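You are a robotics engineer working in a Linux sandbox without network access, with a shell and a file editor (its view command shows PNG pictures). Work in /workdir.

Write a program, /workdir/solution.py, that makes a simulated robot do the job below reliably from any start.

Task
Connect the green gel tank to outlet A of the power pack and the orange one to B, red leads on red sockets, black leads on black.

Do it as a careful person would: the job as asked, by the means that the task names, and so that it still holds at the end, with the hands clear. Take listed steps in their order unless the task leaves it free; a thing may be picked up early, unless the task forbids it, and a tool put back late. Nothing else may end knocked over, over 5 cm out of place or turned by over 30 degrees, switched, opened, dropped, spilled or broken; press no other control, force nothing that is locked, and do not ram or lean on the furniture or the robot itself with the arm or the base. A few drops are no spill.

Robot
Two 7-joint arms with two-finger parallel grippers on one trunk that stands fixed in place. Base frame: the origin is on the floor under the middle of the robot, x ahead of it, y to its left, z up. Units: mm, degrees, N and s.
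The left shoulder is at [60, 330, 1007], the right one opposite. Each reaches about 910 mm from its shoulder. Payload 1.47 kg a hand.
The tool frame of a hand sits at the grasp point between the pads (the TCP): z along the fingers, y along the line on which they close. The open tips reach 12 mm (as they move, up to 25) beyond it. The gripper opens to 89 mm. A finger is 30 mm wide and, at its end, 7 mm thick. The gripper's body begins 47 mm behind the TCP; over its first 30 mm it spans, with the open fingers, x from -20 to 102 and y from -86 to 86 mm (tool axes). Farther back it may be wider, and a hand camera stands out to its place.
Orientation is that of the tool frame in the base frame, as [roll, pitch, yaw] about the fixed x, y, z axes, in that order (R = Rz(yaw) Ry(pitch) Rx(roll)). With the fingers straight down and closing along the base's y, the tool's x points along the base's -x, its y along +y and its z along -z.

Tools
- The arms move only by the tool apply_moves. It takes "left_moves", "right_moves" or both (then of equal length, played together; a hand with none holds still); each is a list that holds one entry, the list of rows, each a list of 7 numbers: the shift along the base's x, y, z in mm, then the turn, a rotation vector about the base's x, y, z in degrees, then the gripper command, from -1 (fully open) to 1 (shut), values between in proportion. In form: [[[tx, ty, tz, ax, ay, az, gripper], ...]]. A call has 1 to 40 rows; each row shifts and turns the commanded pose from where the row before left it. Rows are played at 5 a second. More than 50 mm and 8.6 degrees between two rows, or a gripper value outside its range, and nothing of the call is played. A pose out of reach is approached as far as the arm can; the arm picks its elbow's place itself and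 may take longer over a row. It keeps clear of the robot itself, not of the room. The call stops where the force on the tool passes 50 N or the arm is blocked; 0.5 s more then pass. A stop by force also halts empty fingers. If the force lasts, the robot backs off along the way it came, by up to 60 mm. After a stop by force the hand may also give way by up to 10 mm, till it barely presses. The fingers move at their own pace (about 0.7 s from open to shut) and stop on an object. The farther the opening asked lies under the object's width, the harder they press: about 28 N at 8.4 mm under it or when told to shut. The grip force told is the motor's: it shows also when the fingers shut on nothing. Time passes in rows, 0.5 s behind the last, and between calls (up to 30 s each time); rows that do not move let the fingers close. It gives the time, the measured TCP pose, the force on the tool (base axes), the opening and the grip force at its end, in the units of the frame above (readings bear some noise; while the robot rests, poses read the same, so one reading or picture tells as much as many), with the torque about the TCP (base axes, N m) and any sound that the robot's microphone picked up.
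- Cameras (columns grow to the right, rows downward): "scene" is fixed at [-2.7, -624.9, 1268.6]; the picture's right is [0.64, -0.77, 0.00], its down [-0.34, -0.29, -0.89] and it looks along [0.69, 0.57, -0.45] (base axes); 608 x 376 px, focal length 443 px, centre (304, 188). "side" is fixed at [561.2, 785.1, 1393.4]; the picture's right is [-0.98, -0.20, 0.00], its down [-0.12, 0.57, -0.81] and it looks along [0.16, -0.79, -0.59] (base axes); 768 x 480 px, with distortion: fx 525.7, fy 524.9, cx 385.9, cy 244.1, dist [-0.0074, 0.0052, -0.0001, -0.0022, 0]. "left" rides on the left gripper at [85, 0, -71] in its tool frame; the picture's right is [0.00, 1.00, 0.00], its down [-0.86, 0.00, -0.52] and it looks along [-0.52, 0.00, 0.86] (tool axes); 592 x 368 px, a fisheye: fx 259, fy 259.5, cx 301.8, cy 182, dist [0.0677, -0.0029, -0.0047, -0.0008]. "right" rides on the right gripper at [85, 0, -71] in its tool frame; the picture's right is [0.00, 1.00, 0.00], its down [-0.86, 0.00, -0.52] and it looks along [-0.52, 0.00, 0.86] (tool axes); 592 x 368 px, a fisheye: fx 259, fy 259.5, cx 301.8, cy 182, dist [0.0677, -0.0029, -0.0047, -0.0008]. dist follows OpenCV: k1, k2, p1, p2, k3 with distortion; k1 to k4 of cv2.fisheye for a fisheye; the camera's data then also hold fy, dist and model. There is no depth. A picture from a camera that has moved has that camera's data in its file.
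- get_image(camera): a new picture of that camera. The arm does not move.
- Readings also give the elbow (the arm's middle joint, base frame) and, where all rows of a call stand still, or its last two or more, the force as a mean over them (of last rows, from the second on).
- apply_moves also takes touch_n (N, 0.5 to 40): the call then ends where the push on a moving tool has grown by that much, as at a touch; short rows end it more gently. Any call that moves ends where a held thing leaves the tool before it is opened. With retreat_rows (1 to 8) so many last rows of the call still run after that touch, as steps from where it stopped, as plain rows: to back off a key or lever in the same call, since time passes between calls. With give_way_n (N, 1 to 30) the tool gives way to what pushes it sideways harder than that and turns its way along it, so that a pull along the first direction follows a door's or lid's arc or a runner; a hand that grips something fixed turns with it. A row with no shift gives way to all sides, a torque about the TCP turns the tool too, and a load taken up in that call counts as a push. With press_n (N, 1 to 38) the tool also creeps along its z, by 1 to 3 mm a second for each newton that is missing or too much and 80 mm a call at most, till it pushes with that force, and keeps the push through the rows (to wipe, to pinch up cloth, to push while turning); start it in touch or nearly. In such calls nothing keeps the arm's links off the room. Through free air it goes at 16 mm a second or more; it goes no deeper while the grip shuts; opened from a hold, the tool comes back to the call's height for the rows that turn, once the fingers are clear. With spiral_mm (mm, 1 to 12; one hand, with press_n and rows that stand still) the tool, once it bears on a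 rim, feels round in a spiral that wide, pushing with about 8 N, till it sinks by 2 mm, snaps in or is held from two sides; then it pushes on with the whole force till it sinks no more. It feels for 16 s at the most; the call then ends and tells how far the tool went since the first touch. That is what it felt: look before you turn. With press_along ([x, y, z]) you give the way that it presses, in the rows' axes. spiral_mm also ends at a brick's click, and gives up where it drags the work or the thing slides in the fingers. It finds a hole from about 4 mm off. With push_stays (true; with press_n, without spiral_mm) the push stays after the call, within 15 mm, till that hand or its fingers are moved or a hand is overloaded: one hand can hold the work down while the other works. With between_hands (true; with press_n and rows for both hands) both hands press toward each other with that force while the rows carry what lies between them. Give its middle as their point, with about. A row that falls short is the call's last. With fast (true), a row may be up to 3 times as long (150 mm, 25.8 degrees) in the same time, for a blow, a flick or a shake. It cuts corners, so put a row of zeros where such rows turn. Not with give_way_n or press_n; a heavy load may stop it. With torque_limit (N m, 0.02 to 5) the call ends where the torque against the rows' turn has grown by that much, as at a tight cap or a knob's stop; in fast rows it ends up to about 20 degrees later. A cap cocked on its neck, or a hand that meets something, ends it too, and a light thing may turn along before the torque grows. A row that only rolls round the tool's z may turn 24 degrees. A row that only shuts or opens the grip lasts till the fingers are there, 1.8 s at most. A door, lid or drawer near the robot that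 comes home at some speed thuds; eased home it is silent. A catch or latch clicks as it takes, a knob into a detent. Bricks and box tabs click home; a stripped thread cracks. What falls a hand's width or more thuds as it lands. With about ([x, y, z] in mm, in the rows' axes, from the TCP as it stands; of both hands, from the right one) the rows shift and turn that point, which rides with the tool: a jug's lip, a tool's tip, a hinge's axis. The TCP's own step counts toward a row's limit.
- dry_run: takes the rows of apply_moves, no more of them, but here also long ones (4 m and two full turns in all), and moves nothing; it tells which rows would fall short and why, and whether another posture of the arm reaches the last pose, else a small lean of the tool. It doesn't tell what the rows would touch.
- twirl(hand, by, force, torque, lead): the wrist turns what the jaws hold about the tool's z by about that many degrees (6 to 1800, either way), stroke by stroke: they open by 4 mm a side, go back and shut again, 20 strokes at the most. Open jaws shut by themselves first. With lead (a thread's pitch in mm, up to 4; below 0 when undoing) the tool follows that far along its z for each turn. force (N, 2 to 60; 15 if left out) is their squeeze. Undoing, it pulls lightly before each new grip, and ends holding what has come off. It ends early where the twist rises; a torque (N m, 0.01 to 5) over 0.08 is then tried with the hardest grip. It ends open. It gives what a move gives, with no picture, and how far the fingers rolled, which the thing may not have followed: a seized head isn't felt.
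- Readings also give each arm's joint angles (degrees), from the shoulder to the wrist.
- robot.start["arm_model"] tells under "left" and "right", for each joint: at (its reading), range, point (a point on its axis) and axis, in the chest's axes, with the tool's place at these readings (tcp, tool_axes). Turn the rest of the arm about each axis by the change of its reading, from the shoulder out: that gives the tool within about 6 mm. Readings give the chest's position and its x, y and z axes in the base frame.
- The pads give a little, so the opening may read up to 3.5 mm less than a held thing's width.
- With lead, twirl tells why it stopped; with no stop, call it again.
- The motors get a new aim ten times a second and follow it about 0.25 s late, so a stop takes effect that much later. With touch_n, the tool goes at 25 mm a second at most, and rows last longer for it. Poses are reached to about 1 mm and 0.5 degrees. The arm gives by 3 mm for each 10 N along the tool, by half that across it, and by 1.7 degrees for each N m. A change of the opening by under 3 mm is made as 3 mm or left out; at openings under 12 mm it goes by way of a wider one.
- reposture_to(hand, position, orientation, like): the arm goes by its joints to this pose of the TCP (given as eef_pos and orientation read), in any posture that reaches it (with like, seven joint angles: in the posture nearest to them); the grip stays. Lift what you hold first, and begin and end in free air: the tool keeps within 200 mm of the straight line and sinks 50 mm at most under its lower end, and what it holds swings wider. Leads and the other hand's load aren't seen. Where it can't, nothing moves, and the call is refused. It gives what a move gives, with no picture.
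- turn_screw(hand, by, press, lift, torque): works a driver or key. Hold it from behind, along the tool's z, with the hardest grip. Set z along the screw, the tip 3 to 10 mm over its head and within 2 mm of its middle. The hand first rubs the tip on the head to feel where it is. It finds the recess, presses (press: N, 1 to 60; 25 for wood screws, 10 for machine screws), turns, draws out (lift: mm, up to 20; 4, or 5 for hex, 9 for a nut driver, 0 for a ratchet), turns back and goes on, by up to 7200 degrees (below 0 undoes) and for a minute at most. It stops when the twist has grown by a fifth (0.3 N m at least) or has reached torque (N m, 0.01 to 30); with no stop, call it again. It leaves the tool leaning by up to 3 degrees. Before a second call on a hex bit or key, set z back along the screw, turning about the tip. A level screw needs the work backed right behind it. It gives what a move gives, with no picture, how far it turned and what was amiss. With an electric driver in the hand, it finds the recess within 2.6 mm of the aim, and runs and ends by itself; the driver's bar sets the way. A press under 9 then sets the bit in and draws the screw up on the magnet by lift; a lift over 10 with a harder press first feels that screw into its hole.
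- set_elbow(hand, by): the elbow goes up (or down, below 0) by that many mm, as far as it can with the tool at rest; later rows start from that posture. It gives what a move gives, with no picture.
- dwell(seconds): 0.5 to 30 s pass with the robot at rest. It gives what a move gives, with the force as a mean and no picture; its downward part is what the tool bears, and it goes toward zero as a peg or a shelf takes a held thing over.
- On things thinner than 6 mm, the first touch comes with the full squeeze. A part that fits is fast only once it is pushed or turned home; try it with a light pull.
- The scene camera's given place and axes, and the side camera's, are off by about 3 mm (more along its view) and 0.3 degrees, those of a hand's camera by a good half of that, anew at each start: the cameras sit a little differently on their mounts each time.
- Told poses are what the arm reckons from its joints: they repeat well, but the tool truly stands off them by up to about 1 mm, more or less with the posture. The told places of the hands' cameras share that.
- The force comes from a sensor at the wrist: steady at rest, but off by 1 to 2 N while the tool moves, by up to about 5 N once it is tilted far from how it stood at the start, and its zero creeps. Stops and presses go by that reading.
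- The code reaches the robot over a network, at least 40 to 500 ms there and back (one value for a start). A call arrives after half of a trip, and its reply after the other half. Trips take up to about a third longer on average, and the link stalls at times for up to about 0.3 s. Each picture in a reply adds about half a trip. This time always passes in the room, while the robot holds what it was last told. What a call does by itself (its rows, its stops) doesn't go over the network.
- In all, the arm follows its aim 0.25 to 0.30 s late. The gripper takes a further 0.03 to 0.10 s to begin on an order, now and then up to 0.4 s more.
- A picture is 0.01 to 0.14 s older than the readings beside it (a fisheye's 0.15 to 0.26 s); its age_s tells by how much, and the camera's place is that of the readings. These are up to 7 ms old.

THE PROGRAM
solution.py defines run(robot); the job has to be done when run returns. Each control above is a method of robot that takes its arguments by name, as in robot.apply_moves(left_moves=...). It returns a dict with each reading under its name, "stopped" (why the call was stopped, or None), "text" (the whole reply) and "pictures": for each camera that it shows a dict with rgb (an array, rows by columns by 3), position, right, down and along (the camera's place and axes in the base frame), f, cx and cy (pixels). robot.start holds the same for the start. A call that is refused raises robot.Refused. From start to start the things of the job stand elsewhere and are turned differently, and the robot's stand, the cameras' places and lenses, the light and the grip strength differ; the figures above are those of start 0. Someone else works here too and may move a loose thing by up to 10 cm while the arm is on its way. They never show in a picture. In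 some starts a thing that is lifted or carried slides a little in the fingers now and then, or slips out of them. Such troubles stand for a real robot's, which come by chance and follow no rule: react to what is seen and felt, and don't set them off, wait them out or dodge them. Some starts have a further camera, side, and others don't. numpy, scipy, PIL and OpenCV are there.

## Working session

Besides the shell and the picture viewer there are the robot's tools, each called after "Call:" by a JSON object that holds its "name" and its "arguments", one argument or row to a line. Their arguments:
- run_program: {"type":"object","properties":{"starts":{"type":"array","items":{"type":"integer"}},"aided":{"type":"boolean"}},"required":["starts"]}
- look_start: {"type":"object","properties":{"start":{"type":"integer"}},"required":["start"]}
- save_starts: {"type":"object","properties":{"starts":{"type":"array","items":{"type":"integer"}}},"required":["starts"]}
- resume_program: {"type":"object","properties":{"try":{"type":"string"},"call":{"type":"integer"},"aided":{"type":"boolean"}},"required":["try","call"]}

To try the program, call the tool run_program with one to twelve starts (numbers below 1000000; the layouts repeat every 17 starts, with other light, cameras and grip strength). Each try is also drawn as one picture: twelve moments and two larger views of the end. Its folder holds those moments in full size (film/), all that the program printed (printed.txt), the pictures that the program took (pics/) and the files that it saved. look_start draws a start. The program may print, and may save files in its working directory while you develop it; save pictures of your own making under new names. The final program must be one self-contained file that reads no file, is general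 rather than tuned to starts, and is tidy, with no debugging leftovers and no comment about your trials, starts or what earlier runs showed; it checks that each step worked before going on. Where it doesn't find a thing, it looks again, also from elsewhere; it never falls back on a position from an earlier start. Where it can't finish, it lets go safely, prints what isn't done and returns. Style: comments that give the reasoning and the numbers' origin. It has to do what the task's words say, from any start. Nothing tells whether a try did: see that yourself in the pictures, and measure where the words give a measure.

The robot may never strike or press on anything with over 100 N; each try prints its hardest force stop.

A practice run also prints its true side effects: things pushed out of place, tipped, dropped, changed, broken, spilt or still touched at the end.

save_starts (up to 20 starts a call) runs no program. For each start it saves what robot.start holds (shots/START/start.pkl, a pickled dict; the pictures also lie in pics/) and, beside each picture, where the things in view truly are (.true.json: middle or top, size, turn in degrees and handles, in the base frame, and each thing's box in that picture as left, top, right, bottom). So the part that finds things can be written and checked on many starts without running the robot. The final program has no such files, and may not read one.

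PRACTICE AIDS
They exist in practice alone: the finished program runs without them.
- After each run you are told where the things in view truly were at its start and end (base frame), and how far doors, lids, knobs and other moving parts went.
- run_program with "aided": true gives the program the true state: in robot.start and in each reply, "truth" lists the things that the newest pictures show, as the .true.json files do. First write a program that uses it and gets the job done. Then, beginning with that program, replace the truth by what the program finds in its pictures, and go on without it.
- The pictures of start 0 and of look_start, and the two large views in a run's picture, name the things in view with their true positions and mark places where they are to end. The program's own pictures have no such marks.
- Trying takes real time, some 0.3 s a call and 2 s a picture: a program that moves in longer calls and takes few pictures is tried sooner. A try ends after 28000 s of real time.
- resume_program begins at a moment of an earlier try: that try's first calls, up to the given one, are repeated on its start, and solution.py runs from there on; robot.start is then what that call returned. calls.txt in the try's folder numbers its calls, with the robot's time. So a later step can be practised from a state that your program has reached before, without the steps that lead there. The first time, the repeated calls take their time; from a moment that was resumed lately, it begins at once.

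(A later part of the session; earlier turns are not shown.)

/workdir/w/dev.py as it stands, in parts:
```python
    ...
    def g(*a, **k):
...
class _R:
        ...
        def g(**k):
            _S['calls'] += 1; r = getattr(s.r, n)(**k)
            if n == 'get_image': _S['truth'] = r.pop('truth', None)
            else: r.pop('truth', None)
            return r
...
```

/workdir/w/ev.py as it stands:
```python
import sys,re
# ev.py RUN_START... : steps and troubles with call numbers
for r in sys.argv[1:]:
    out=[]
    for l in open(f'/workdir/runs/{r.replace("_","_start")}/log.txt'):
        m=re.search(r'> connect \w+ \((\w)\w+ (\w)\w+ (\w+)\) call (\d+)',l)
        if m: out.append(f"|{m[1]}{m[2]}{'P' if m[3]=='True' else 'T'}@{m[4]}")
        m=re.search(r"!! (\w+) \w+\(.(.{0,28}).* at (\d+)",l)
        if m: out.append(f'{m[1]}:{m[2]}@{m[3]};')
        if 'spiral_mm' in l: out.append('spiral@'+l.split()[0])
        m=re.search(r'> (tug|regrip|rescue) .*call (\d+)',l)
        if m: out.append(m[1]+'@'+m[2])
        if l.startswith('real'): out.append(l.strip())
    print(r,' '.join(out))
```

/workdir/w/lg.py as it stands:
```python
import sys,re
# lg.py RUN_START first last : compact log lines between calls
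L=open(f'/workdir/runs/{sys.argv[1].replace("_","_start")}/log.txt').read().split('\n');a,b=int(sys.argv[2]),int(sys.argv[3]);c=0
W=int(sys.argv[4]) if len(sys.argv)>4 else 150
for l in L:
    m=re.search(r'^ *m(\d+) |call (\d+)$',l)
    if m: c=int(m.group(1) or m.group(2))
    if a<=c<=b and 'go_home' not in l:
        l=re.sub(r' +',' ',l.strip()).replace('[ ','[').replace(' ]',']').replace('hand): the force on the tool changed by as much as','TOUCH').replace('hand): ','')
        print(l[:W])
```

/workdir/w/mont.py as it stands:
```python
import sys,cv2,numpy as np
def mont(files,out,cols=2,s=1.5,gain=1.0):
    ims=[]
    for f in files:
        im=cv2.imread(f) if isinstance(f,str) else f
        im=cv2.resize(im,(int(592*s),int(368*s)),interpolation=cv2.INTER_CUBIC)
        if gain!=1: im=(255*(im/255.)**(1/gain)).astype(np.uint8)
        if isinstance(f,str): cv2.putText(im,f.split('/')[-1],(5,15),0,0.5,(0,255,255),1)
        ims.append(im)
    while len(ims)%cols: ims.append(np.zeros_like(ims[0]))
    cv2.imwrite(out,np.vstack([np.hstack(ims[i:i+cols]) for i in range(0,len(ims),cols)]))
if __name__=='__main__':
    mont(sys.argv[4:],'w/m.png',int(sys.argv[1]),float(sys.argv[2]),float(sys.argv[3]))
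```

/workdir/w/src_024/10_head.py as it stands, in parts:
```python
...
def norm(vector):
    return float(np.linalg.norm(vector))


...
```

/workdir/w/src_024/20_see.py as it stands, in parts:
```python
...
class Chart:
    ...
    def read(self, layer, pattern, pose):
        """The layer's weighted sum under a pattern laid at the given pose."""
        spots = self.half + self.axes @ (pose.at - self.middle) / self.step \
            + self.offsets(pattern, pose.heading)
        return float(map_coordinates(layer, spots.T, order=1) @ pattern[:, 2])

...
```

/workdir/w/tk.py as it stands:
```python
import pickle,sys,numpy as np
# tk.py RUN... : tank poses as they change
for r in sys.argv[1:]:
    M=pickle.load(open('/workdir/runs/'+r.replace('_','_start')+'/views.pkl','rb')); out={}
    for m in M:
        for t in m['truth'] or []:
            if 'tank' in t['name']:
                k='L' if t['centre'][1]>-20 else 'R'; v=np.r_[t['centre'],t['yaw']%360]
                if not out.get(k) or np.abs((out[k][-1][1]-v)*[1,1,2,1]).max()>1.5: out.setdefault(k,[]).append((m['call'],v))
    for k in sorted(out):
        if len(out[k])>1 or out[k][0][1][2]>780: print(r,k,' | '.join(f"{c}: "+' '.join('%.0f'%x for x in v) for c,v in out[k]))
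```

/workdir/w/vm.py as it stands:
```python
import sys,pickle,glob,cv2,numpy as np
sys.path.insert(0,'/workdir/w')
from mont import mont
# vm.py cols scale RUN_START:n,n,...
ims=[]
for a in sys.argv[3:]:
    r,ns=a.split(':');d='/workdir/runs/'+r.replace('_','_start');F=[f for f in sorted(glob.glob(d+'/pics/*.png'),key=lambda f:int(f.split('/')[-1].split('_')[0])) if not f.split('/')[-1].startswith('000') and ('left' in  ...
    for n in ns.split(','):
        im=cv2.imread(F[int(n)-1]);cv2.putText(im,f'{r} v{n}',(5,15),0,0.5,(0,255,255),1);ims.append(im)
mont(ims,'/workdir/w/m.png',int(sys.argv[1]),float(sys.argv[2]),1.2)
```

View /workdir/w/m.png

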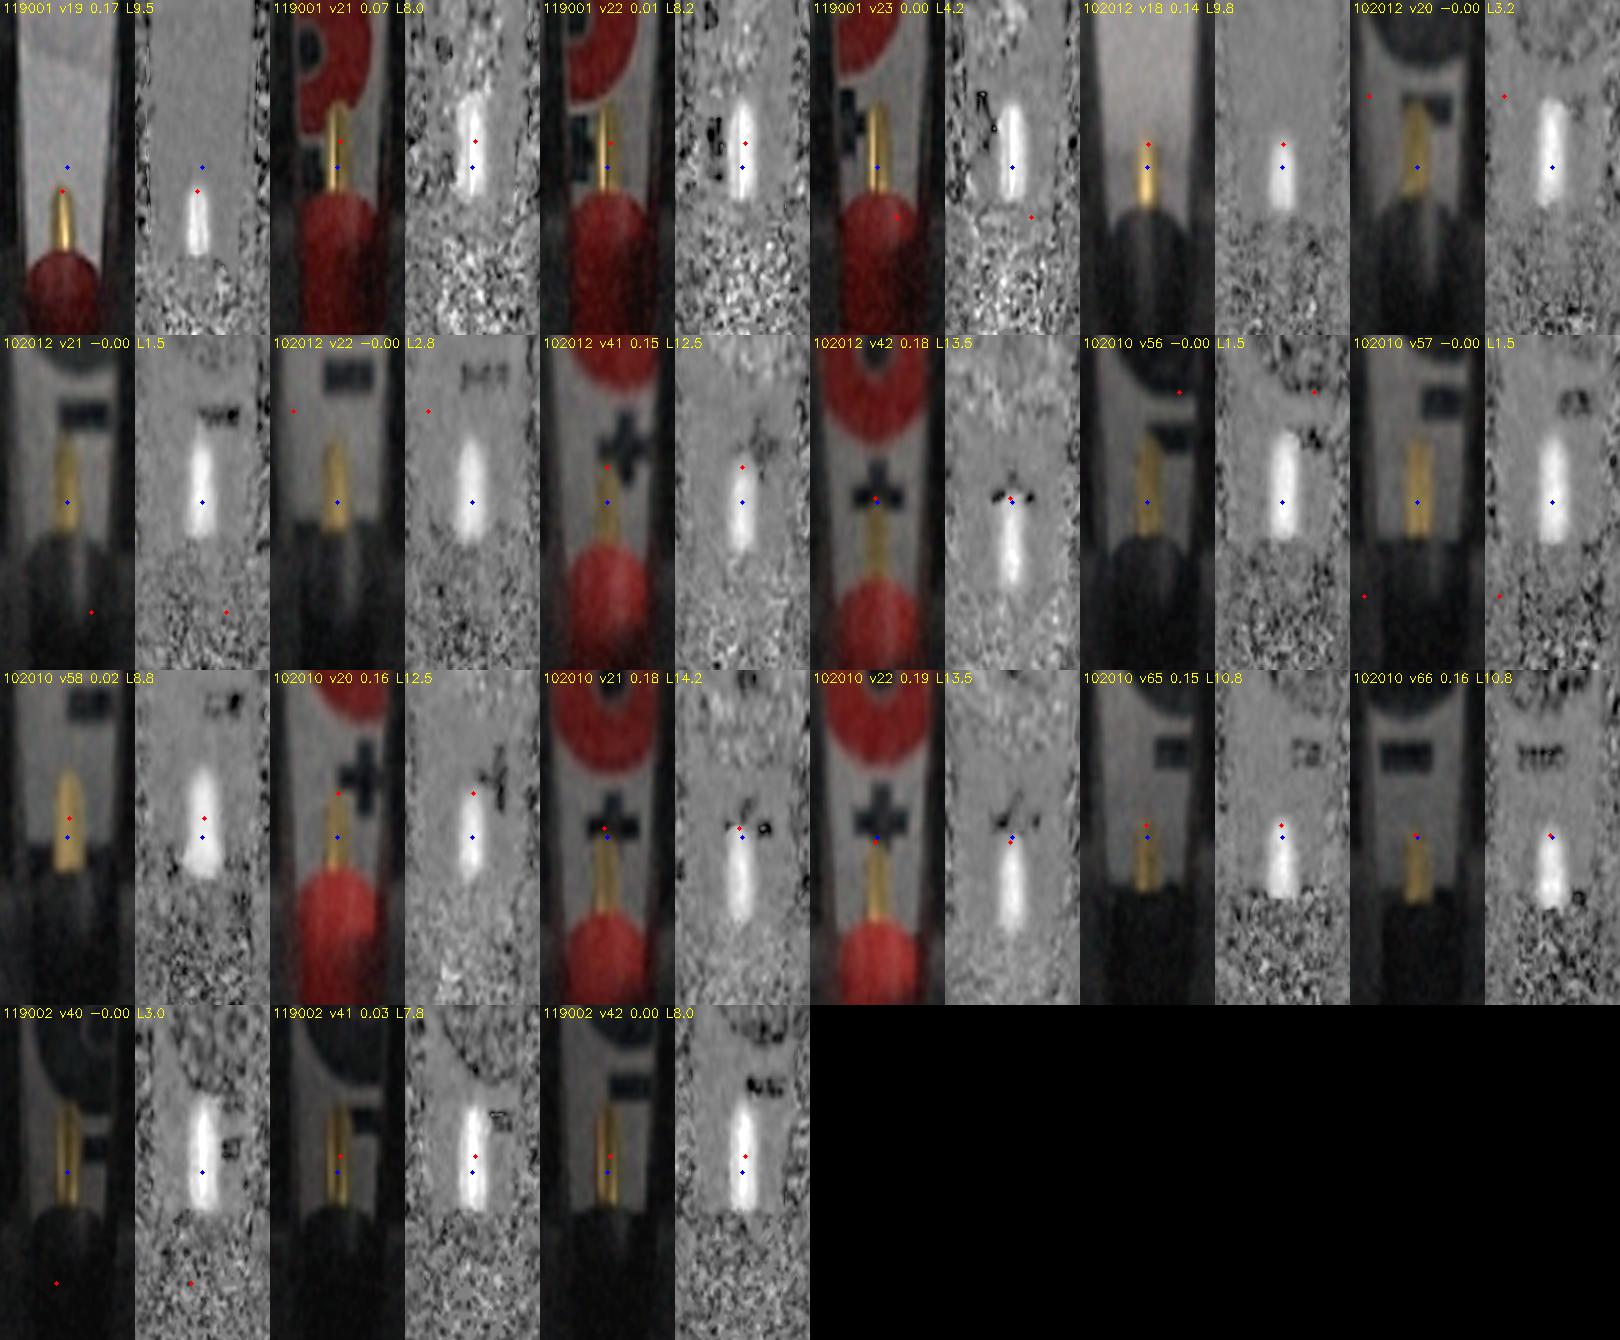

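```bash
cd /workdir && cat > w/tl.py <<'E'
import re,glob,sys
import numpy as np
rows=[]
for d in sorted(glob.glob('/workdir/runs/0*_start*')):
    if int(d.split('/')[-1][:3])<int(sys.argv[1]): continue
    try: L=open(d+'/log.txt').read().split('\n')
    except: continue
    pack=None;last=None;tilt=None;inap=False;g=None
    for i,l in enumerate(L):
        s=l.strip()
        if s.startswith('> approach'): pack='True' in s
        m=re.search(r'held truth centre in tool \[(.*)\] tilt (\S+)',s)
        if m: c=[float(x) for x in m.group(1).split()];tilt=float(m.group(2))
        m=re.search(r'= find_tip v(\d+) \[(.*?)\] (\d+) -> \((\S+) \[(.*?)\] (\S+)\)',s)
        if m:
            last=(int(m.group(1)),float(m.group(4)),[float(x) for x in m.group(5).split()],float(m.group(6)))
            if m.group(3)=='9': g=last
        if s.startswith('> enter') and last:
            j=i+1;lean=set();out='';sp='';F=0
            while j<len(L) and not L[j].strip().startswith(('> withdraw','> recover','> enter')):
                t=L[j]
                lean|=set(re.findall(r'lean(-?\d+)',t))
                if 'spiral' in t: sp='spiral'
                if '!!' in t: out+=t.strip()[:70]
                if '< push_home' in t: out+=t.strip()[-5:]
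                j+=1
            rows.append((pack,tilt,d[-16:],last[0],last[3],g[3] if g else 0,last[2][0]-g[2][0] if g else 0,c,sorted(lean),sp,out))
P=[r for r in rows if r[0] and r[1]]
import collections
by=collections.defaultdict(list)
for r in P: by[r[1]].append(r)
for t in sorted(by):
    R=by[t];print(t,len(R),'L %.1f sd %.1f'%(np.mean([r[4] for r in R]),np.std([r[4] for r in R])),'dx %.1f sd %.1f'%(np.mean([r[6] for r in R]),np.std([r[6] for r in R])),'lean',sum(bool(r[8]) for r in R),'spiral',sum(bool(r[9]) for r in R),'fail',sum(r[10].strip()!='True' for r in R))
for r in rows:
    if r[10].strip()!='True' or r[8] or r[9]: print(r)
print(len(rows))
E
python3 w/tl.py 15
```

```text
80.0 1 L 5.8 sd 0.0 dx 0.5 sd 0.0 lean 1 spiral 0 fail 0
85.0 1 L 8.8 sd 0.0 dx -1.6 sd 0.0 lean 1 spiral 0 fail 0
88.0 4 L 9.4 sd 0.4 dx -0.2 sd 0.8 lean 0 spiral 0 fail 0
89.0 10 L 10.7 sd 0.7 dx -1.2 sd 1.1 lean 0 spiral 0 fail 0
90.0 101 L 10.7 sd 0.9 dx -1.1 sd 0.8 lean 0 spiral 0 fail 1
91.0 15 L 11.7 sd 1.0 dx -2.1 sd 1.0 lean 0 spiral 0 fail 0
92.0 9 L 12.1 sd 1.0 dx -4.2 sd 1.4 lean 0 spiral 0 fail 2
93.0 6 L 12.6 sd 1.1 dx -4.8 sd 2.2 lean 0 spiral 0 fail 2
94.0 4 L 12.2 sd 0.6 dx -5.0 sd 1.6 lean 1 spiral 0 fail 0
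95.0 2 L 12.2 sd 0.2 dx -6.7 sd 0.4 lean 2 spiral 0 fail 0
96.0 2 L 12.6 sd 0.6 dx -2.1 sd 5.6 lean 1 spiral 0 fail 1
(False, 1.0, '/015_start592226', 15, 12.5, 10.0, -2.0, [-7.7, 1.1, 19.5], [], 'spiral', ' True')
(False, 5.0, '/015_start937957', 17, 12.25, 9.5, -2.9000000000000057, [-4.9, 0.2, 23.3], ['4'], '', ' True')
(False, 0.0, 's/017_start51003', 15, 11.25, 9.75, -0.7999999999999972, [-6.1, 0.2, 18.8], [], 'spiral', ' True')
(False, 0.0, 's/017_start51005', 14, 10.75, 11.25, 0.8000000000000043, [-8.4, 1.3, 20.6], [], 'spiral', ' True')
(False, 1.0, 's/017_start51006', 27, 8.5, 10.25, 0.29999999999999716, [-8.5, -0.9, 17.5], [], 'spiral', ' True')
(False, 0.0, 's/017_start51007', 14, 10.75, 10.0, -0.20000000000000284, [-10.0, 1.7, 18.1], [], 'spiral', ' True')
(False, 0.0, 's/017_start51007', 26, 8.5, 9.5, 0.10000000000000142, [-11.1, 1.7, 17.2], [], 'spiral', ' True')
(False, 0.0, 's/017_start51009', 26, 7.25, 9.75, 1.0, [-8.8, -2.1, 18.0], [], 'spiral', ' True')
(False, 0.0, 's/017_start51010', 14, 12.0, 9.75, -1.6999999999999957, [-9.5, 0.1, 19.8], [], 'spiral', ' True')
(False, 0.0, 's/017_start51011', 15, 11.0, 10.0, -1.2000000000000028, [-8.4, -0.2, 18.0], [], 'spiral', ' True')
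(False, 0.0, 's/017_start51013', 14, 10.0, 9.75, 0.10000000000000142, [-9.9, 1.1, 20.3], [], 'spiral', ' True')
(False, 0.0, 's/017_start51013', 26, 8.25, 9.5, 0.20000000000000284, [-9.7, 1.6, 17.7], [], 'spiral', ' True')
(False, 0.0, 's/017_start51014', 14, 12.0, 10.0, -1.1000000000000014, [-9.9, 1.6, 20.4], [], 'spiral', ' True')
(False, 0.0, 's/017_start51016', 39, 10.75, 9.5, -0.7000000000000028, [-6.7, -1.4, 22.4], [], 'spiral', ' True')
(True, 80.0, 's/019_start34015', 45, 5.75, 6.5, 0.5, [-5.8, -0.7, 24.8], ['-4', '-8', '4'], '', ' True')
(False, 1.0, 's/019_start51015', 28, 9.5, 8.75, -0.6000000000000014, [-6.7, 0.1, 19.1], [], '', "!! enter Trouble('a pose is out of reach') at 177")
(False, 1.0, 's/019_start51015', 29, 9.75, 8.75, -0.6999999999999957, [-6.4, 0.1, 18.3], [], '', "!! enter Trouble('a pose is out of reach') at 181")
(True, 96.0, 's/022_start68001', 35, 13.25, 9.25, -7.600000000000001, [-6.3, -0.0, 17.3], ['4'], '', ' True')
(True, 94.0, 's/022_start68001', 60, 11.5, 9.75, -4.100000000000001, [-6.5, -0.7, 17.8], ['4'], '', ' True')
(False, 1.0, 's/022_start68004', 15, 10.75, 9.0, -1.2000000000000028, [-11.4, -0.1, 17.7], [], 'spiral', ' True')
(False, 0.0, 's/022_start68012', 27, 11.0, 9.75, -0.5999999999999943, [-12.0, -1.4, 19.7], [], 'spiral', ' True')
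(False, 0.0, 's/022_start68013', 15, 11.75, 10.5, -1.5, [-8.5, 0.4, 20.8], [], 'spiral', ' True')
(False, 1.0, 's/022_start68013', 29, 8.25, 9.75, 0.6999999999999957, [-7.6, 0.1, 18.7], [], 'spiral', ' True')
(True, 96.0, 's/022_start68013', 54, 12.0, 12.0, 3.5, [-9.5, -0.2, 25.4], [], '', 'False')
(False, 1.0, 's/022_start85015', 14, 11.75, 9.5, -3.6999999999999957, [-9.4, 1.4, 17.2], [], 'spiral', ' True')
(True, 95.0, 's/022_start85015', 59, 12.5, 9.5, -7.100000000000001, [-6.7, -0.2, 18.2], ['4'], '', ' True')
(False, 0.0, '/024_start102002', 14, 11.0, 9.75, -0.8999999999999986, [-8.5, -0.4, 20.0], [], 'spiral', 'False')
(True, 93.0, '/024_start102010', 21, 14.25, 10.25, -7.799999999999997, [-9.0, 0.2, 19.1], [], '', "!! enter Trouble('the pin met no face beside the socket') at 111")
(True, 92.0, '/024_start102010', 22, 13.5, 10.25, -7.0, [-8.5, 0.6, 18.5], [], '', "!! enter Trouble('the pin met no face beside the socket') at 116")
(True, 90.0, '/024_start102010', 66, 10.75, 10.25, -1.9999999999999964, [-1.5, 0.7, 19.3], [], '', "!! enter Trouble('the pin met no face beside the socket') at 428")
(False, 1.0, '/024_start102011', 15, 11.25, 9.75, -1.0, [-9.6, -0.4, 17.7], [], 'spiral', ' True')
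(True, 92.0, '/024_start102012', 41, 12.5, 10.0, -5.299999999999997, [-9.4, 0.2, 18.9], [], '', "!! enter Trouble('the pin met no face beside the socket') at 283")
(True, 93.0, '/024_start102012', 42, 13.5, 10.0, -5.799999999999997, [-9.8, 0.3, 19.6], [], '', "!! enter Trouble('the pin met no face beside the socket') at 288")
(True, 95.0, '/024_start102012', 64, 12.0, 9.0, -6.300000000000004, [-5.6, 0.2, 17.3], ['4'], '', ' True')
(False, 1.0, '/024_start119001', 15, 11.25, 9.75, -1.1000000000000014, [-7.3, -0.4, 20.8], [], 'spiral', ' True')
(True, 85.0, '/024_start119001', 39, 8.75, 7.5, -1.6000000000000014, [-5.5, 0.1, 20.8], ['-4', '4'], '', ' True')
(False, 1.0, '/024_start119001', 46, 8.5, 9.75, 0.3000000000000007, [-6.1, 0.1, 18.1], [], 'spiral', ' True')
(False, 4.0, '/024_start119001', 60, 12.25, 9.75, -3.8999999999999986, [-7.7, 0.4, 19.8], ['4'], '', ' True')
(False, 1.0, '/024_start119002', 15, 12.0, 10.5, -1.5999999999999979, [-5.6, 0.6, 19.8], [], 'spiral', ' True')
309
```

```bash
cd /workdir && cat > w/tl2.py <<'E'
import re,glob,sys
import numpy as np
for d in sorted(glob.glob('/workdir/runs/0*_start*')):
    if int(d.split('/')[-1][:3])<int(sys.argv[1]): continue
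    L=open(d+'/log.txt').read().split('\n')
    st=None
    for i,l in enumerate(L):
        s=l.strip()
        if s.startswith('> lift_off'): st=i
        if s.startswith('> approach') and 'True' in s and st:
            j=i
            while j<len(L) and 'held truth' not in L[j]: j+=1
            if j==len(L): continue
            t=float(L[j].split('tilt')[1]);c=re.search(r'\[(.*)\]',L[j]).group(1)
            k=st
            while 'held truth' not in L[k]: k-=1
            seg=L[st:i];ws=[float(re.search(r' w (\S+)',x).group(1)) for x in seg if ' w ' in x]
            ev=[]
            for x in seg:
                if 'TOUCH' in x: ev.append('T'+re.search(r'm(\d+)',x).group(1))
                if '> hoist' in x: ev.append('h')
                if '> draw_out' in x: ev.append('d')
                if '-> False' in x: ev.append('X')
            if abs(t-90)>=2 or '-a' in sys.argv: print(d[-15:],s.split('(')[0][11:],s.split()[4],'t',t,'g',L[k].split('tool')[1].strip(),'->',c,'w',min(ws),max(ws),' '.join(ev))
E
python3 w/tl2.py 22; python3 w/tl2.py 22 -a | awk '{print $2}' | sort | uniq -c; python3 w/tl2.py 22 -a | grep -c " T[0-9]"
```

```text
/022_start68000 left  red t 93.0 g [-7.8 1. 19.2] tilt 91 -> -8.4 -1. 18.2 w 11.2 11.2 h T95
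/022_start68001 left  black t 96.0 g [-7.3 -0.9 18.8] tilt 90 -> -6.3 -0. 17.3 w 10.8 11.2 h
/022_start68001 right  red t 94.0 g [-7.7 0.4 19.4] tilt 90 -> -6.5 -0.7 17.8 w 11.2 11.2 h
/022_start68002 right  black t 92.0 g [-9. -0.8 20. ] tilt 90 -> -8.2 -0.2 20.2 w 11.2 11.2 h
/022_start68008 left  red t 88.0 g [-4.4 1.9 19. ] tilt 75 -> -4.7 0.4 18.6 w 11.3 11.5 d h T120
/022_start68013 left  red t 87.0 g [-6.4 -0.4 17.7] tilt 76 -> -5.2 -1. 18.2 w 11.3 11.3 d h
/022_start68013 left  black t 93.0 g [-6.6 -0.4 19.9] tilt 90 -> -7.3 -1. 19.1 w 10.8 11.3 h
/022_start68013 right  black t 96.0 g [-9.1 0.7 21.8] tilt 91 -> -9.5 -0.2 25.4 w 9.7 11.3 h
/022_start68013 right  black t 88.0 g [-8.4 0.5 24.4] tilt 98 -> -8.6 0.5 25.1 w 11.3 11.3 h
/022_start68013 right  red t 94.0 g [-8.8 0.9 20. ] tilt 89 -> -10.8  0.2 17.7 w 10.8 11.3 h
/022_start68014 right  red t 92.0 g [-4.5 0.2 19.7] tilt 90 -> -6.3 -0.4 18.5 w 10.8 11.2 h
/022_start85015 right  red t 96.0 g [-6.9 -0.3 19.6] tilt 90 -> -6.4 -0.3 18.1 w 10.9 11.2 h
024_start102005 left  red t 93.0 g [-7.6 -1. 20.4] tilt 89 -> -7.4 0.3 19.1 w 10.8 11.2 h T80 X h
024_start102005 right  black t 94.0 g [-5.5 0.7 22.9] tilt 91 -> -6.1 -0.3 23.3 w 11.2 11.2 h
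024_start102010 left  red t 92.0 g [-7.4 0.8 20.1] tilt 90 -> -8.7 0.5 18.5 w 10.7 11.3 h T92 X h
024_start102010 left  black t 97.0 g [-6.7 1. 19.1] tilt 90 -> -6.6 -0. 17.3 w 10.7 11.6 h
024_start102012 left  black t 97.0 g [-9.7 0.3 19.7] tilt 90 -> -9.6 -0.2 17.5 w 10.8 11.2 h T97
024_start102012 left  red t 92.0 g [-9.4 0. 19.7] tilt 90 -> -9.4 0.2 18.9 w 10.8 11.2 d T242 h T269
024_start102012 right  black t 96.0 g [-4.  0.5 19.3] tilt 89 -> -5.8 0.3 17.1 w 10.8 11.2 d h
024_start119001 left  red t 98.0 g [-5.9 -0.1 19.2] tilt 90 -> -5.5 0.5 17.1 w 10.8 11.5 d h T106 X h
024_start119001 left  red t 85.0 g [-4.4 0.2 21.9] tilt 97 -> -5.1 -0.1 21.1 w 11.5 12.0 h
024_start119002 left  black t 101.0 g [-5.3 -0.8 18.7] tilt 75 -> -5.1 -0. 16.6 w 10.9 11.5 h T222 X h T227 X h T232 X h T237 X h T243 X h T248 X h T254 X h T260
     53 left
     49 right
22
```

```bash
cd /workdir && cat > w/pf.py <<'E'
import re,glob,sys
import numpy as np
for d in sorted(glob.glob('/workdir/runs/0*_start*')):
    if int(d.split('/')[-1][:3])<int(sys.argv[1]): continue
    L=open(d+'/log.txt').read().split('\n');out=[];on=False
    for l in L:
        s=l.strip()
        if s.startswith('> push_home'): on=True;F=[]
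        elif on and s.startswith('m'):
            F.append(np.linalg.norm([float(x) for x in re.search(r'F \[(.*?)\]',s).group(1).split()]))
        elif on and s.startswith('< push_home'): on=False;out.append('%d%s'%(max(F or [0]),'' if 'True' in s else '!'))
    print(d[-12:],' '.join(out))
E
python3 w/pf.py 17; python3 w/lg.py 024_102002 46 70 130
```

```text
7_start51003 11 14 17 13 7 18 18 11
7_start51005 15 18 14 25 17 18 19 20
7_start51006 13 21 16 21 15 25 11 14
7_start51007 7 22 9 9 15 18 20 13
7_start51008 12 12 23 9 7 17 10 19
7_start51009 16 14 19 9 18 18 14 22
7_start51010 15 14 14 17 15 15 8 16
7_start51011 13 17 13 14 13 16 16 18
7_start51013 15 16 17 11 14 15 12 9
7_start51014 19 10 14 15 25 10 20 14
7_start51015 23 14 15 14 14 10 11
7_start51016 10 10 11 11 15 19 17 19
8_start51015 
9_start34015 18
9_start51007 26 18
9_start51015 
m46 l t108 15 [579.8 168.3 857.5] F [0.7 0.3 -0.1] w 11.2 J [-9 30 4 133 118 80 -166] TOUCH
m47 l t109 5 [584.4 171.2 865.8] F [0.2 0.3 -0.4] w 11.2 J [-9 28 4 133 118 79 -165]
m48 l t110 2 [585.9 171. 863.3] F [0.2 0.4 -0.2] w 11.2 J [-9 29 4 132 118 80 -165]
m49 l t111 2 [584.2 170.8 860.] F [0.6 0.2 -0.4] w 11.2 J [-9 30 4 133 118 80 -166]
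m50 l t113 6 [585.4 170.9 857.2] F [0.2 0.5 0.3] w 11.2 J [-9 30 4 132 118 80 -165] TOUCH
m51 l t114 3 [585. 170.5 857.2] F [0.1 0.7 6.7] w 11.2 J [-9 30 4 132 118 80 -166]
m52 l t116 3 [585.2 170.7 857.2] F [-0.9 -0.1 8.5] w 11.2 J [-9 30 4 132 118 80 -166]
m53 l t122 10 [583.4 172.6 842.4] F [0.8 0.1 0.4] w 11.2 J [-10 34 4 131 117 82 -167] spiral_mm stopped in row 10 (left it sank an
m54 l t124 3 [583.5 172.3 842.6] F [-2.2 1.1 6.7] w 11.2 J [-9 33 4 131 118 81 -167]
< enter ([596. 155.2 820.4] [0.6 0.2 -0.4 -0. 0. -0.1])
> push_home left [596. 155.2 820.4] [-0. -0. -1.] [0.6 0.2 -0.4 -0. 0. -0.1] call 54
m55 l t125 3 [583.6 171.7 842.4] F [0.4 0. 5.5] w 11.2 J [-9 33 4 132 118 81 -168]
m56 l t126 3 [583.4 171.8 841.6] F [-0.1 0.9 7.7] w 11.2 J [-9 33 4 131 118 81 -168]
m57 l t127 3 [583.6 171.8 841.6] F [-2.9 1. 11.5] w 11.2 J [-9 33 4 132 118 81 -167]
m58 l t128 3 [583.6 172. 841.5] F [0.1 0.3 10.] w 11.2 J [-9 33 4 132 118 81 -167]
m59 l t130 3 [583.6 172.1 841.5] F [0. 0.6 16.6] w 11.2 J [-9 33 4 131 117 81 -167]
m60 l t131 3 [583.6 172. 841.5] F [-1.8 1.2 20.7] w 11.2 J [-9 33 4 132 118 81 -167]
m61 l t132 3 [583.4 172. 841.5] F [1.8 -0.1 21.9] w 11.2 J [-9 33 4 132 118 81 -168]
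m62 l t134 3 [583.5 172.1 841.4] F [-0.7 0.8 27.7] w 11.2 J [-9 33 4 131 118 81 -167]
m63 l t135 3 [583.4 172. 841.3] F [-0.6 1.1 32.1] w 11.2 J [-9 33 4 132 118 81 -168]
m64 l t136 3 [583.5 172.1 839.6] F [1.1 0.1 33.1] w 11.2 J [-9 34 4 131 118 81 -168]
m65 l t137 3 [583.2 172.9 835.2] F [2.9 -0.5 32.1] w 11.2 J [-9 34 4 131 118 81 -168]
m66 l t139 5 [583.3 172.7 835.4] F [1.2 0.5 -6.6] w 11.2 J [-9 34 4 131 118 80 -168]
m67 l t140 3 [583. 172.4 835.3] F [-1.2 -1.4 0.3] w 11.2 J [-9 34 4 131 118 81 -168]
< push_home False
m68 l t144 13 [582.9 173. 880.6] F [0.5 0.6 -11.7] w 12.0 J [-9 26 4 135 118 79 -164]
m69 l t145 2 [585.1 171.4 883.3] F [0.2 0.5 -11.4] w 12.0 J [-9 25 4 134 118 78 -163]
v15 left (r [598 153 880] -160 14) (r [619 322 746] -99 89) (b [575 355 747] 60 93) (b [602 393 746] 46 90)
held truth centre in tool [-4.4 0.4 21.9] tilt 14
= find_tip v15 [-37.1 0.2 19.1] 8 -> (0.01 [-33.3 -2.1 19.2] 15.00)Traceback (most recent call last):
  File "/workdir/w/pf.py", line 5, in <module>
    L=open(d+'/log.txt').read().split('\n');out=[];on=False
      ~~~~^^^^^^^^^^^^^^
FileNotFoundError: [Errno 2] No such file or directory: '/workdir/runs/020_start15/log.txt'
```

```bash
cd /workdir && python3 w/pf.py 21; python3 w/lg.py 024_102002 53 53 400; grep -h "spiral_mm" runs/02[24]*/log.txt | sed 's/.*spiral_mm//' | cut -c1-160
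```

```text
1_start51015 10 15
2_start68000 8 16 9 18 8 10 16 18
2_start68001 16 11 12 21 17 15 17 18
2_start68002 15 18 15 9 14 19 11
2_start68004 11 19 23 16 19 23 13 12
2_start68007 10 13 14 17 11 17 17 10
2_start68008 15 23 11 13 11 16 19 14
2_start68012 12 13 13 23 13 15 11 11
2_start68013 12 25 10 18 10 2! 15 27 20
2_start68014 15 9 13 11 19 17 24 23
2_start68015 15 16 13 26 11 18 10 9
2_start68016 14 15 19 10 18 14 19 23
2_start85015 19 10 18 22 8 9 9 16
3_start68002 20
_start102001 8 8 17 18 14 14 14 12
_start102002 33! 12 19 10 15 22 19
_start102003 13 15 7 24 18 18 14 15
_start102005 15 25 9 16 15 20 11 10
_start102006 13 19 19 12 11 18 22 11
_start102009 11 18 16 9 22 7 22 19
_start102010 14 15 17 19 14 9 13 10
_start102011 21 19 11 15 8 14 12 13
_start102012 19 15 20 19 16 18 21 16
_start102016 17 17 17 8 11 21 18 16
_start119001 15 20 21 18 13 19 17 10
_start119002 12 15 13 21 13 15 26 14
m53 l t122 10 [583.4 172.6 842.4] F [0.8 0.1 0.4] w 11.2 J [-10 34 4 131 117 82 -167] spiral_mm stopped in row 10 (left it sank and bears again, or is held from two sides; the commanded pose is now the measure snap
  stopped in row 10 (left hand): it sank and bears again, or is held from two sides; the commanded pose is now the measure 
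  stopped in row 10 (left hand): it sank and bears again, or is held from two sides; the commanded pose is now the measure 
  stopped in row 10 (left hand): it sank and bears again, or is held from two sides; the commanded pose is now the measure 
  stopped in row 10 (left hand): it sank and bears again, or is held from two sides; the commanded pose is now the measure 
  stopped in row 10 (left hand): it sank and bears again, or is held from two sides; the commanded pose is now the measure 
  stopped in row 10 (left hand): it sank and bears again, or is held from two sides; the commanded pose is now the measure snap
  stopped in row 10 (left hand): it sank and bears again, or is held from two sides; the commanded pose is now the measure 
  stopped in row 10 (left hand): it sank and bears again, or is held from two sides; the commanded pose is now the measure 
  stopped in row 10 (left hand): it sank and bears again, or is held from two sides; the commanded pose is now the measure 
  stopped in row 10 (left hand): it sank and bears again, or is held from two sides; the commanded pose is now the measure 
```

```bash
cd /workdir && python3 w/ev.py 024_119002; python3 w/lg.py 024_119002 208 266 125 | cut -d'J' -f1,3 | head -90; python3 w/tk.py 024_119002
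```

```text
024_119002 |grT@22 spiral@m56 |grP@67 |gbT@126 pick_up:the plug sits badly in the f@149; |gbP@207 approach:the pin is not seen between @278; |obT@365 |obP@412 |orT@466 |orP@513 real 3203.04
> pick_up left ([691.9 276.1 747.1] -98.46 black 1.05 0.00 0) call 208
> close_look left ([691.9 276.1 747.1] -98.46 black 1.05 0.00 0) call 208
m209 l t436 16 [694.9 301.2 861.6] F [0.4 0.1 0.2] w 22.1 
v36 left (r [596 155 834] -155 0) (r [637 9 780] 92 90) (b [746 158 835] -23 1) (b [694 276 749] 144 75)
= find_plugs v36 [691.9 276.1 747.1] (130 130) -> (([692.4 277.6 747.1] -102.09 black 0.90 0.00 0))
m211 l t438 5 [570.5 329.4 842.3] F [0.5 -0.4 0.4] w 22.1 
v37 left (r [596 155 834] -155 0) (r [637 9 780] 92 90) (b [746 158 835] -23 1) (b [694 276 749] 144 75)
= fit_plug (v36 v37) ([692.4 277.6 747.1] -102.09 black 0.90 0.00 0) -> ([693. 280.3 745.6] -101.89 black 0.90 0.00 14.90)
< close_look ([692.7 278.7 750.5] -101.89 black 0.90 0.00 14.90)
> grasp left ([692.7 278.7 750.5] -101.89 black 0.90 0.00 14.90) call 212
> straddle left [692.3 277. 769.1] (-101.89 14.90 0) call 212
m213 l t442 5 [696.1 295.8 841.7] F [0.6 0.1 0.8] w 22.1 
m214 l t443 4 [693.7 284. 797.5] F [0.6 0.3 0.7] w 22.1 
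m215 l t444 4 [693.1 280.6 782.6] F [0.4 0.2 0.7] w 22.1 
m216 l t447 10 [692.4 276.7 768.2] F [0.7 0.3 1.1] w 22.1 
m217 l t448 1 [692.3 276.7 768.2] F [0.5 0.2 0.8] w 11.5 
m218 l t450 6 [691.4 272.6 811.5] F [0.6 -0.2 0.3] w 11.5 
v38 left (r [596 155 834] -155 0) (r [637 9 780] 92 90) (b [746 158 835] -23 0) (b [692 273 792] 145 75)
held truth centre in tool [-5.3 -0.8 18.7] tilt 75
= find_tip v38 [-35.5 0. 17.1] 9 -> (0.15 [-31.4 0.1 17.1] 9.25)
< grasp True
> lift_off left call 219
m220 l t452 5 [721.6 272.2 850.7] F [0.2 0.2 0.6] w 11.5 
= haul left ([721.4 272.6 851.1] None) -> True
> carry_to_pack left (green black True) call 220
m221 l t456 15 [762.6 291.2 926.7] F [-4.7 -2.5 -3.5] w 11.2 
> hoist left 120 130 370 call 221
m222 l t457 3 [769.5 289.8 929.9] F [-1.8 -1.6 -2.1] w 11.2 
m223 l t459 5 [769.6 289.9 930.] F [-2. -1.5 -1.8] w 11.2 
m224 l t460 2 [778.2 292.6 933.] F [-4.9 -2.8 -4.1] w 11.2 
m225 l t462 5 [778.1 292.6 933.1] F [-4.9 -2.8 -4.2] w 11.2 
= haul left ([784.8 294.3 941.1] (0 10 0)) ([784.8 294.3 1111.1] (0 25 0)) -> False
< hoist False
m226 l t463 5 [752.6 262.6 955.] F [0.1 -0.4 -0.7] w 11.2 
> hoist left 150 -70 370 call 226
m227 l t465 19 [764.1 231.2 951.1] F [-1.1 -0.3 -1.6] w 11.2 
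m228 l t467 5 [764.6 231.1 951.5] F [-1.6 -0.2 -1.8] w 11.2 
m229 l t468 2 [755.5 232.9 946.] F [0.4 -0.4 -0.2] w 11.2 
m230 l t470 5 [755.4 232.8 945.6] F [0.4 -0.2 -0.3] w 11.2 
= haul left ([819.5 95. 941.1] (0 30 0)) ([819.5 95. 1111.1] (0 40 0)) -> False
< hoist False
m231 l t471 3 [733.8 215.2 950.5] F [0.7 0. 0.] w 11.2 
> hoist left 30 -120 370 call 231
m232 l t476 18 [715.8 122.9 946.2] F [0. 0.5 -1.] w 11.2 
m233 l t477 5 [715.9 123.8 945.6] F [-0.3 0.7 -0.6] w 11.2 
m234 l t478 2 [708.4 129.5 939.7] F [0.5 0. 0.1] w 11.2 
m235 l t480 5 [708.4 129.6 939.5] F [0.4 -0.1 -0.1] w 11.2 
= haul left ([700.8 42.2 941.1] (0 5 0)) ([700.8 42.2 1111.1] (0 20 0)) -> False
< hoist False
m236 l t481 3 [698.5 137.4 950.8] F [0.4 -0.2 -0.2] w 11.2 
> hoist left -150 130 370 call 236
m237 l t491 24 [525.8 279.5 942.3] F [1.4 -0.5 -0.6] w 11.2 
m238 l t492 5 [525.7 279.4 942.] F [1.4 -0.3 -0.1] w 11.2 
m239 l t493 2 [536.7 277.3 939.5] F [0.5 0. -0.3] w 11.2 
m240 l t495 5 [536.6 277.2 939.6] F [0.5 -0.1 -0.2] w 11.2 
= haul left ([514.8 287.8 941.1] (0 0 0)) ([514.8 287.8 1111.1] (0 0 0)) -> False
< hoist False
m241 l t496 5 [569.2 247.5 950.9] F [0.4 -0.2 0.] w 11.2 
> hoist left 120 130 370 call 241
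m242 l t506 23 [785.8 294.5 941.7] F [-0.2 -0.3 0.2] w 11.2 
m243 l t510 17 [784.8 293.8 1011.3] F [-0.9 -1.1 -1.3] w 11.2 
m244 l t511 5 [784.7 293.8 1011.1] F [-0.8 -1. -1.3] w 11.2 
m245 l t512 2 [780.3 288.5 1002.] F [-0.1 -0.8 -0.4] w 11.2 
m246 l t514 5 [780.3 288.4 1001.7] F [0. -0.8 -0.3] w 11.2 
= haul left ([784.8 294.3 941.1] (0 10 0)) ([784.8 294.3 1111.1] (0 25 0)) -> False
< hoist False
m247 l t516 6 [752.4 257. 951.] F [0.2 -0.5 -0.1] w 11.2 
> hoist left 150 -70 370 call 247
m248 l t523 18 [811.1 113.2 941.6] F [-0.9 -0.3 -0.6] w 11.2 
m249 l t524 5 [811.2 113.9 942.6] F [-0.8 -0.2 -0.7] w 11.2 
m250 l t526 2 [801.6 117.4 937.] F [-0.2 -0.6 -0.2] w 11.2 
m251 l t527 5 [801.6 117.3 936.6] F [-0.2 -0.3 -0.2] w 11.2 
= haul left ([819.5 95. 941.1] (0 30 0)) ([819.5 95. 1111.1] (0 40 0)) -> False
< hoist False
m252 l t528 4 [767.8 127.9 950.4] F [0.3 -0.4 -0.4] w 11.2 
> hoist left 30 -120 370 call 252
m253 l t533 11 [701.6 42.3 941.9] F [0.4 0.3 -0.4] w 11.2 
m254 l t538 17 [700.8 43.2 1046.2] F [-0.4 0.8 -1.5] w 11.2 
m255 l t540 5 [700.8 43.3 1045.5] F [-0.5 0.8 -1.6] w 11.2 
m256 l t541 2 [694.7 47. 1037.6] F [0. -0.1 -0.2] w 11.2 
m257 l t543 5 [694.7 47.3 1037.1] F [0.3 -0.1 -0.3] w 11.2 
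= haul left ([700.8 42.2 941.1] (0 5 0)) ([700.8 42.2 1111.1] (0 20 0)) -> False
< hoist False
m258 l t545 8 [687.8 75.7 950.6] F [0.3 -0.4 0.] w 10.9 
> hoist left -150 130 370 call 258
m259 l t556 28 [514.4 288.7 942.7] F [0.7 -0.4 0.3] w 10.9 
m260 l t563 17 [514.7 286.9 1090.2] F [1.1 -0.5 -0.8] w 10.9 
m261 l t565 5 [514.6 286.9 1089.9] F [1. -0.4 -0.9] w 10.9 
m262 l t566 2 [517.6 286.9 1078.] F [0.6 -0.1 -0.4] w 10.9 
m263 l t567 5 [517.5 286.5 1078.] F [0.7 -0.2 -0.1] w 10.9 
024_119002 L 5: 671 157 780 181 | 269: 732 159 780 171 | 326: 734 157 780 171
```

```bash
cd /workdir && python3 w/vm.py 3 1 024_119002:3,16,26,35,38,43
```

```text
(no output)
```

View /workdir/w/m.png

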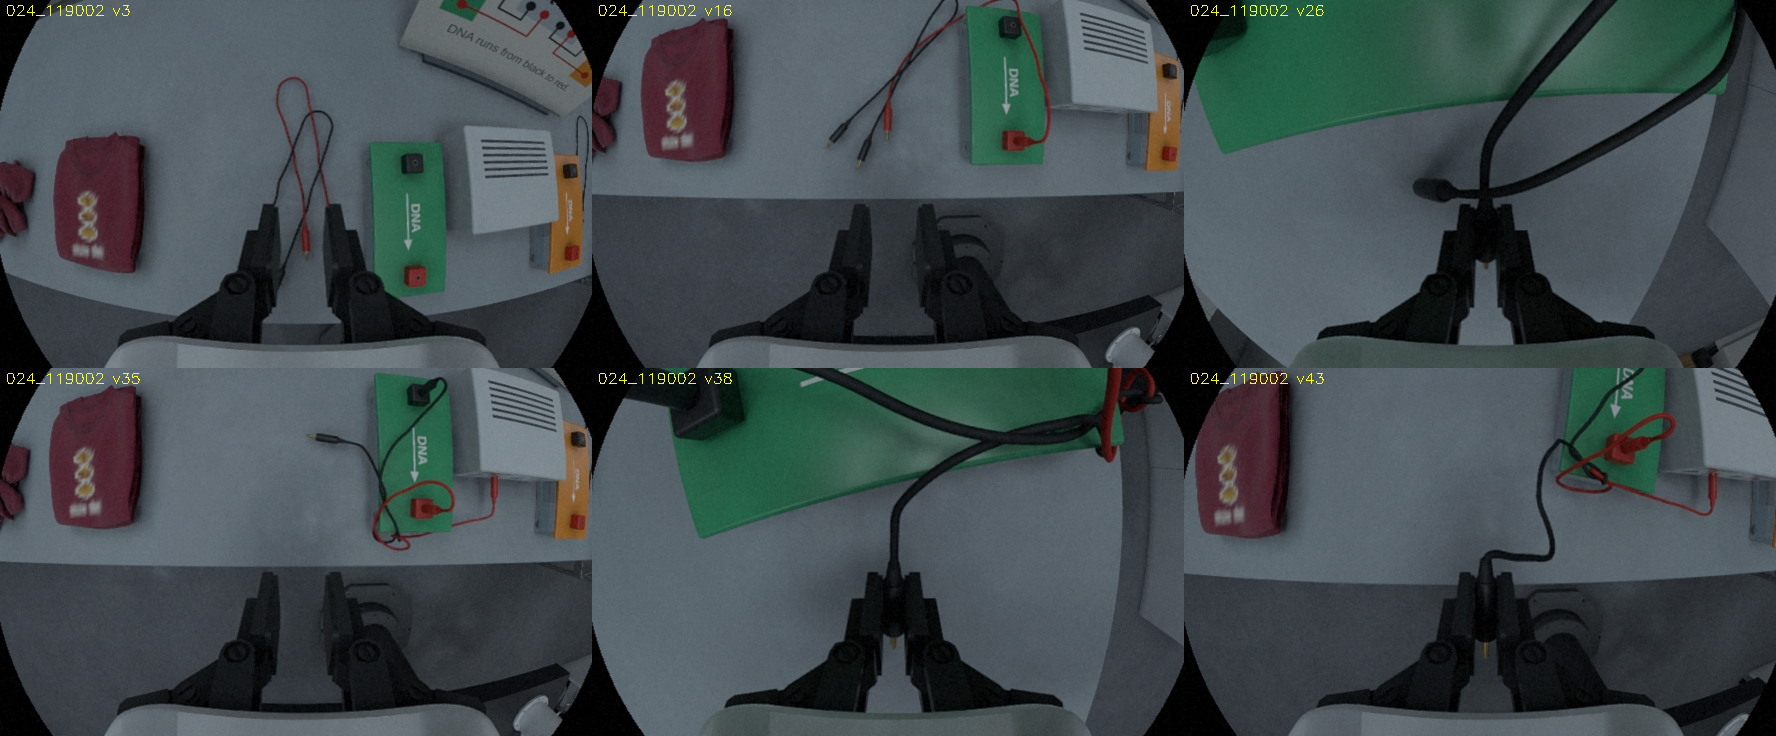

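```bash
cd /workdir && python3 w/ev.py 024_102010; grep -n "straddle\|fit_plug\|^ *v[0-9]\|!!" runs/024_start102010/log.txt | sed -n '/at 116/,/call 2[6-9][0-9]/p' | cut -c1-210 | sed 's/  */ /g' | head -40
```

```text
024_102010 |grT@23 |grP@73 enter:the pin met no face beside t@111; enter:the pin met no face beside t@116; straddle:the fingers did not come dow@146; straddle:the fingers did not come dow@173; straddle:the fingers did not come dow@200; straddle:the fingers did not come dow@227; |gbT@229 |gbP@279 approach:the pin is not seen between @322; enter:the pin met no face beside t@428; |grP@458 |obT@517 |obP@560 |orT@611 |orP@653 real 3345.74
285: !! enter Trouble('the pin met no face beside the socket') at 116 
293: v23 left (r [570 154 835] -138 0) (r [530 286 928] -125 73) (b [629 376 746] -86 90) (b [626 421 746] -86 90)
308: v24 left (r [570 154 835] -137 0) (r [622 362 746] 80 90) (b [629 376 746] -86 90) (b [626 421 746] -86 90)
316: v25 left (r [570 154 835] -137 0) (r [622 362 746] 80 90) (b [629 376 746] -86 90) (b [626 421 746] -86 90)
319: v26 left (r [570 154 835] -137 0) (r [622 362 746] 80 90) (b [629 376 746] -86 90) (b [626 421 746] -86 90)
320: = fit_plug (v25 v26) ([622.1 363.5 744.1] -10.90 red 0.61 0.37 0) -> ([623.9 363.2 747.1] -10.91 red 0.61 0.37 -1.90)
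323: > straddle left [629.3 362.1 763.1] (-10.91 0 0) call 134
336: !! straddle Trouble('the fingers did not come down beside the plug') at 146 
343: v27 left (r [570 154 835] -137 0) (r [624 365 746] 82 90) (b [628 379 746] -86 90) (b [626 421 746] -86 90)
350: v28 left (r [570 154 835] -137 0) (r [624 365 746] 82 90) (b [628 379 746] -86 90) (b [626 421 746] -86 90)
357: v29 left (r [570 154 835] -137 0) (r [624 365 746] 82 90) (b [628 379 746] -86 90) (b [626 421 746] -86 90)
364: v30 left (r [570 154 835] -137 0) (r [624 365 746] 82 90) (b [628 379 746] -86 90) (b [626 421 746] -86 90)
375: v31 left (r [570 154 835] -137 0) (r [624 365 746] 82 90) (b [628 379 746] -86 90) (b [626 421 746] -86 90)
378: v32 left (r [570 154 835] -137 0) (r [624 365 746] 82 90) (b [628 379 746] -86 90) (b [626 421 746] -86 90)
379: = fit_plug (v31 v32) ([623.4 366.4 744.1] -9.35 red 0.60 0.37 0) -> ([626.3 366. 747.3] -9.37 red 0.60 0.37 -2.21)
382: > straddle left [631.6 365.1 763.1] (-9.37 0 0) call 160
396: !! straddle Trouble('the fingers did not come down beside the plug') at 173 
403: v33 left (r [570 154 835] -137 0) (r [625 368 746] 79 90) (b [628 382 746] -88 90) (b [626 421 746] -86 90)
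410: v34 left (r [570 154 835] -137 0) (r [625 368 746] 79 90) (b [628 382 746] -88 90) (b [626 421 746] -86 90)
417: v35 left (r [570 154 835] -137 0) (r [625 368 746] 79 90) (b [628 382 746] -88 90) (b [626 421 746] -86 90)
424: v36 left (r [570 154 835] -137 0) (r [625 368 746] 79 90) (b [628 382 746] -88 90) (b [626 421 746] -86 90)
435: v37 left (r [570 154 835] -137 0) (r [625 368 746] 79 90) (b [628 382 746] -88 90) (b [626 421 746] -86 90)
438: v38 left (r [570 154 835] -137 0) (r [625 368 746] 79 90) (b [628 382 746] -88 90) (b [626 421 746] -86 90)
439: = fit_plug (v37 v38) ([625.3 369.4 744.1] -11.81 red 0.55 0.34 0) -> ([626.6 368.9 745.2] -12.35 red 0.55 0.34 -2.69)
442: > straddle left [632.6 367.6 763.1] (-12.35 0 0) call 187
456: !! straddle Trouble('the fingers did not come down beside the plug') at 200 
463: v39 left (r [570 154 835] -137 0) (r [626 370 746] 79 90) (b [629 384 746] -89 90) (b [626 421 746] -86 90)
470: v40 left (r [570 154 835] -137 0) (r [626 370 746] 79 90) (b [629 384 746] -89 90) (b [626 421 746] -86 90)
477: v41 left (r [570 154 835] -137 0) (r [626 370 746] 79 90) (b [629 384 746] -89 90) (b [626 421 746] -86 90)
484: v42 left (r [570 154 835] -137 0) (r [626 370 746] 79 90) (b [629 384 746] -89 90) (b [626 421 746] -86 90)
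495: v43 left (r [570 154 835] -137 0) (r [626 370 746] 79 90) (b [629 384 746] -89 90) (b [626 421 746] -86 90)
498: v44 left (r [570 154 835] -137 0) (r [626 370 746] 79 90) (b [629 384 746] -89 90) (b [626 421 746] -86 90)
499: = fit_plug (v43 v44) ([626. 371.2 744.1] -12.10 red 0.55 0.38 0) -> ([627.4 371. 745.6] -12.14 red 0.55 0.38 -2.42)
502: > straddle left [633.3 369.7 763.1] (-12.14 0 0) call 214
516: !! straddle Trouble('the fingers did not come down beside the plug') at 227 
524: v45 left (r [570 154 835] -137 0) (r [628 373 746] 76 90) (b [629 387 746] -91 90) (b [626 421 746] -86 90)
532: v46 left (r [570 154 835] -137 0) (r [628 373 746] 76 90) (b [629 387 746] -91 90) (b [626 421 746] -86 90)
535: v47 left (r [570 154 835] -137 0) (r [628 373 746] 76 90) (b [629 387 746] -91 90) (b [626 421 746] -86 90)
536: = fit_plug (v46 v47) ([625.7 422.1 744.1] 3.30 black 1.05 0.00 0) -> ([627.5 422.4 746.8] 3.71 black 1.05 0.00 -2.53)
539: > straddle left [633. 422.8 763.1] (3.71 0 0) call 234
```

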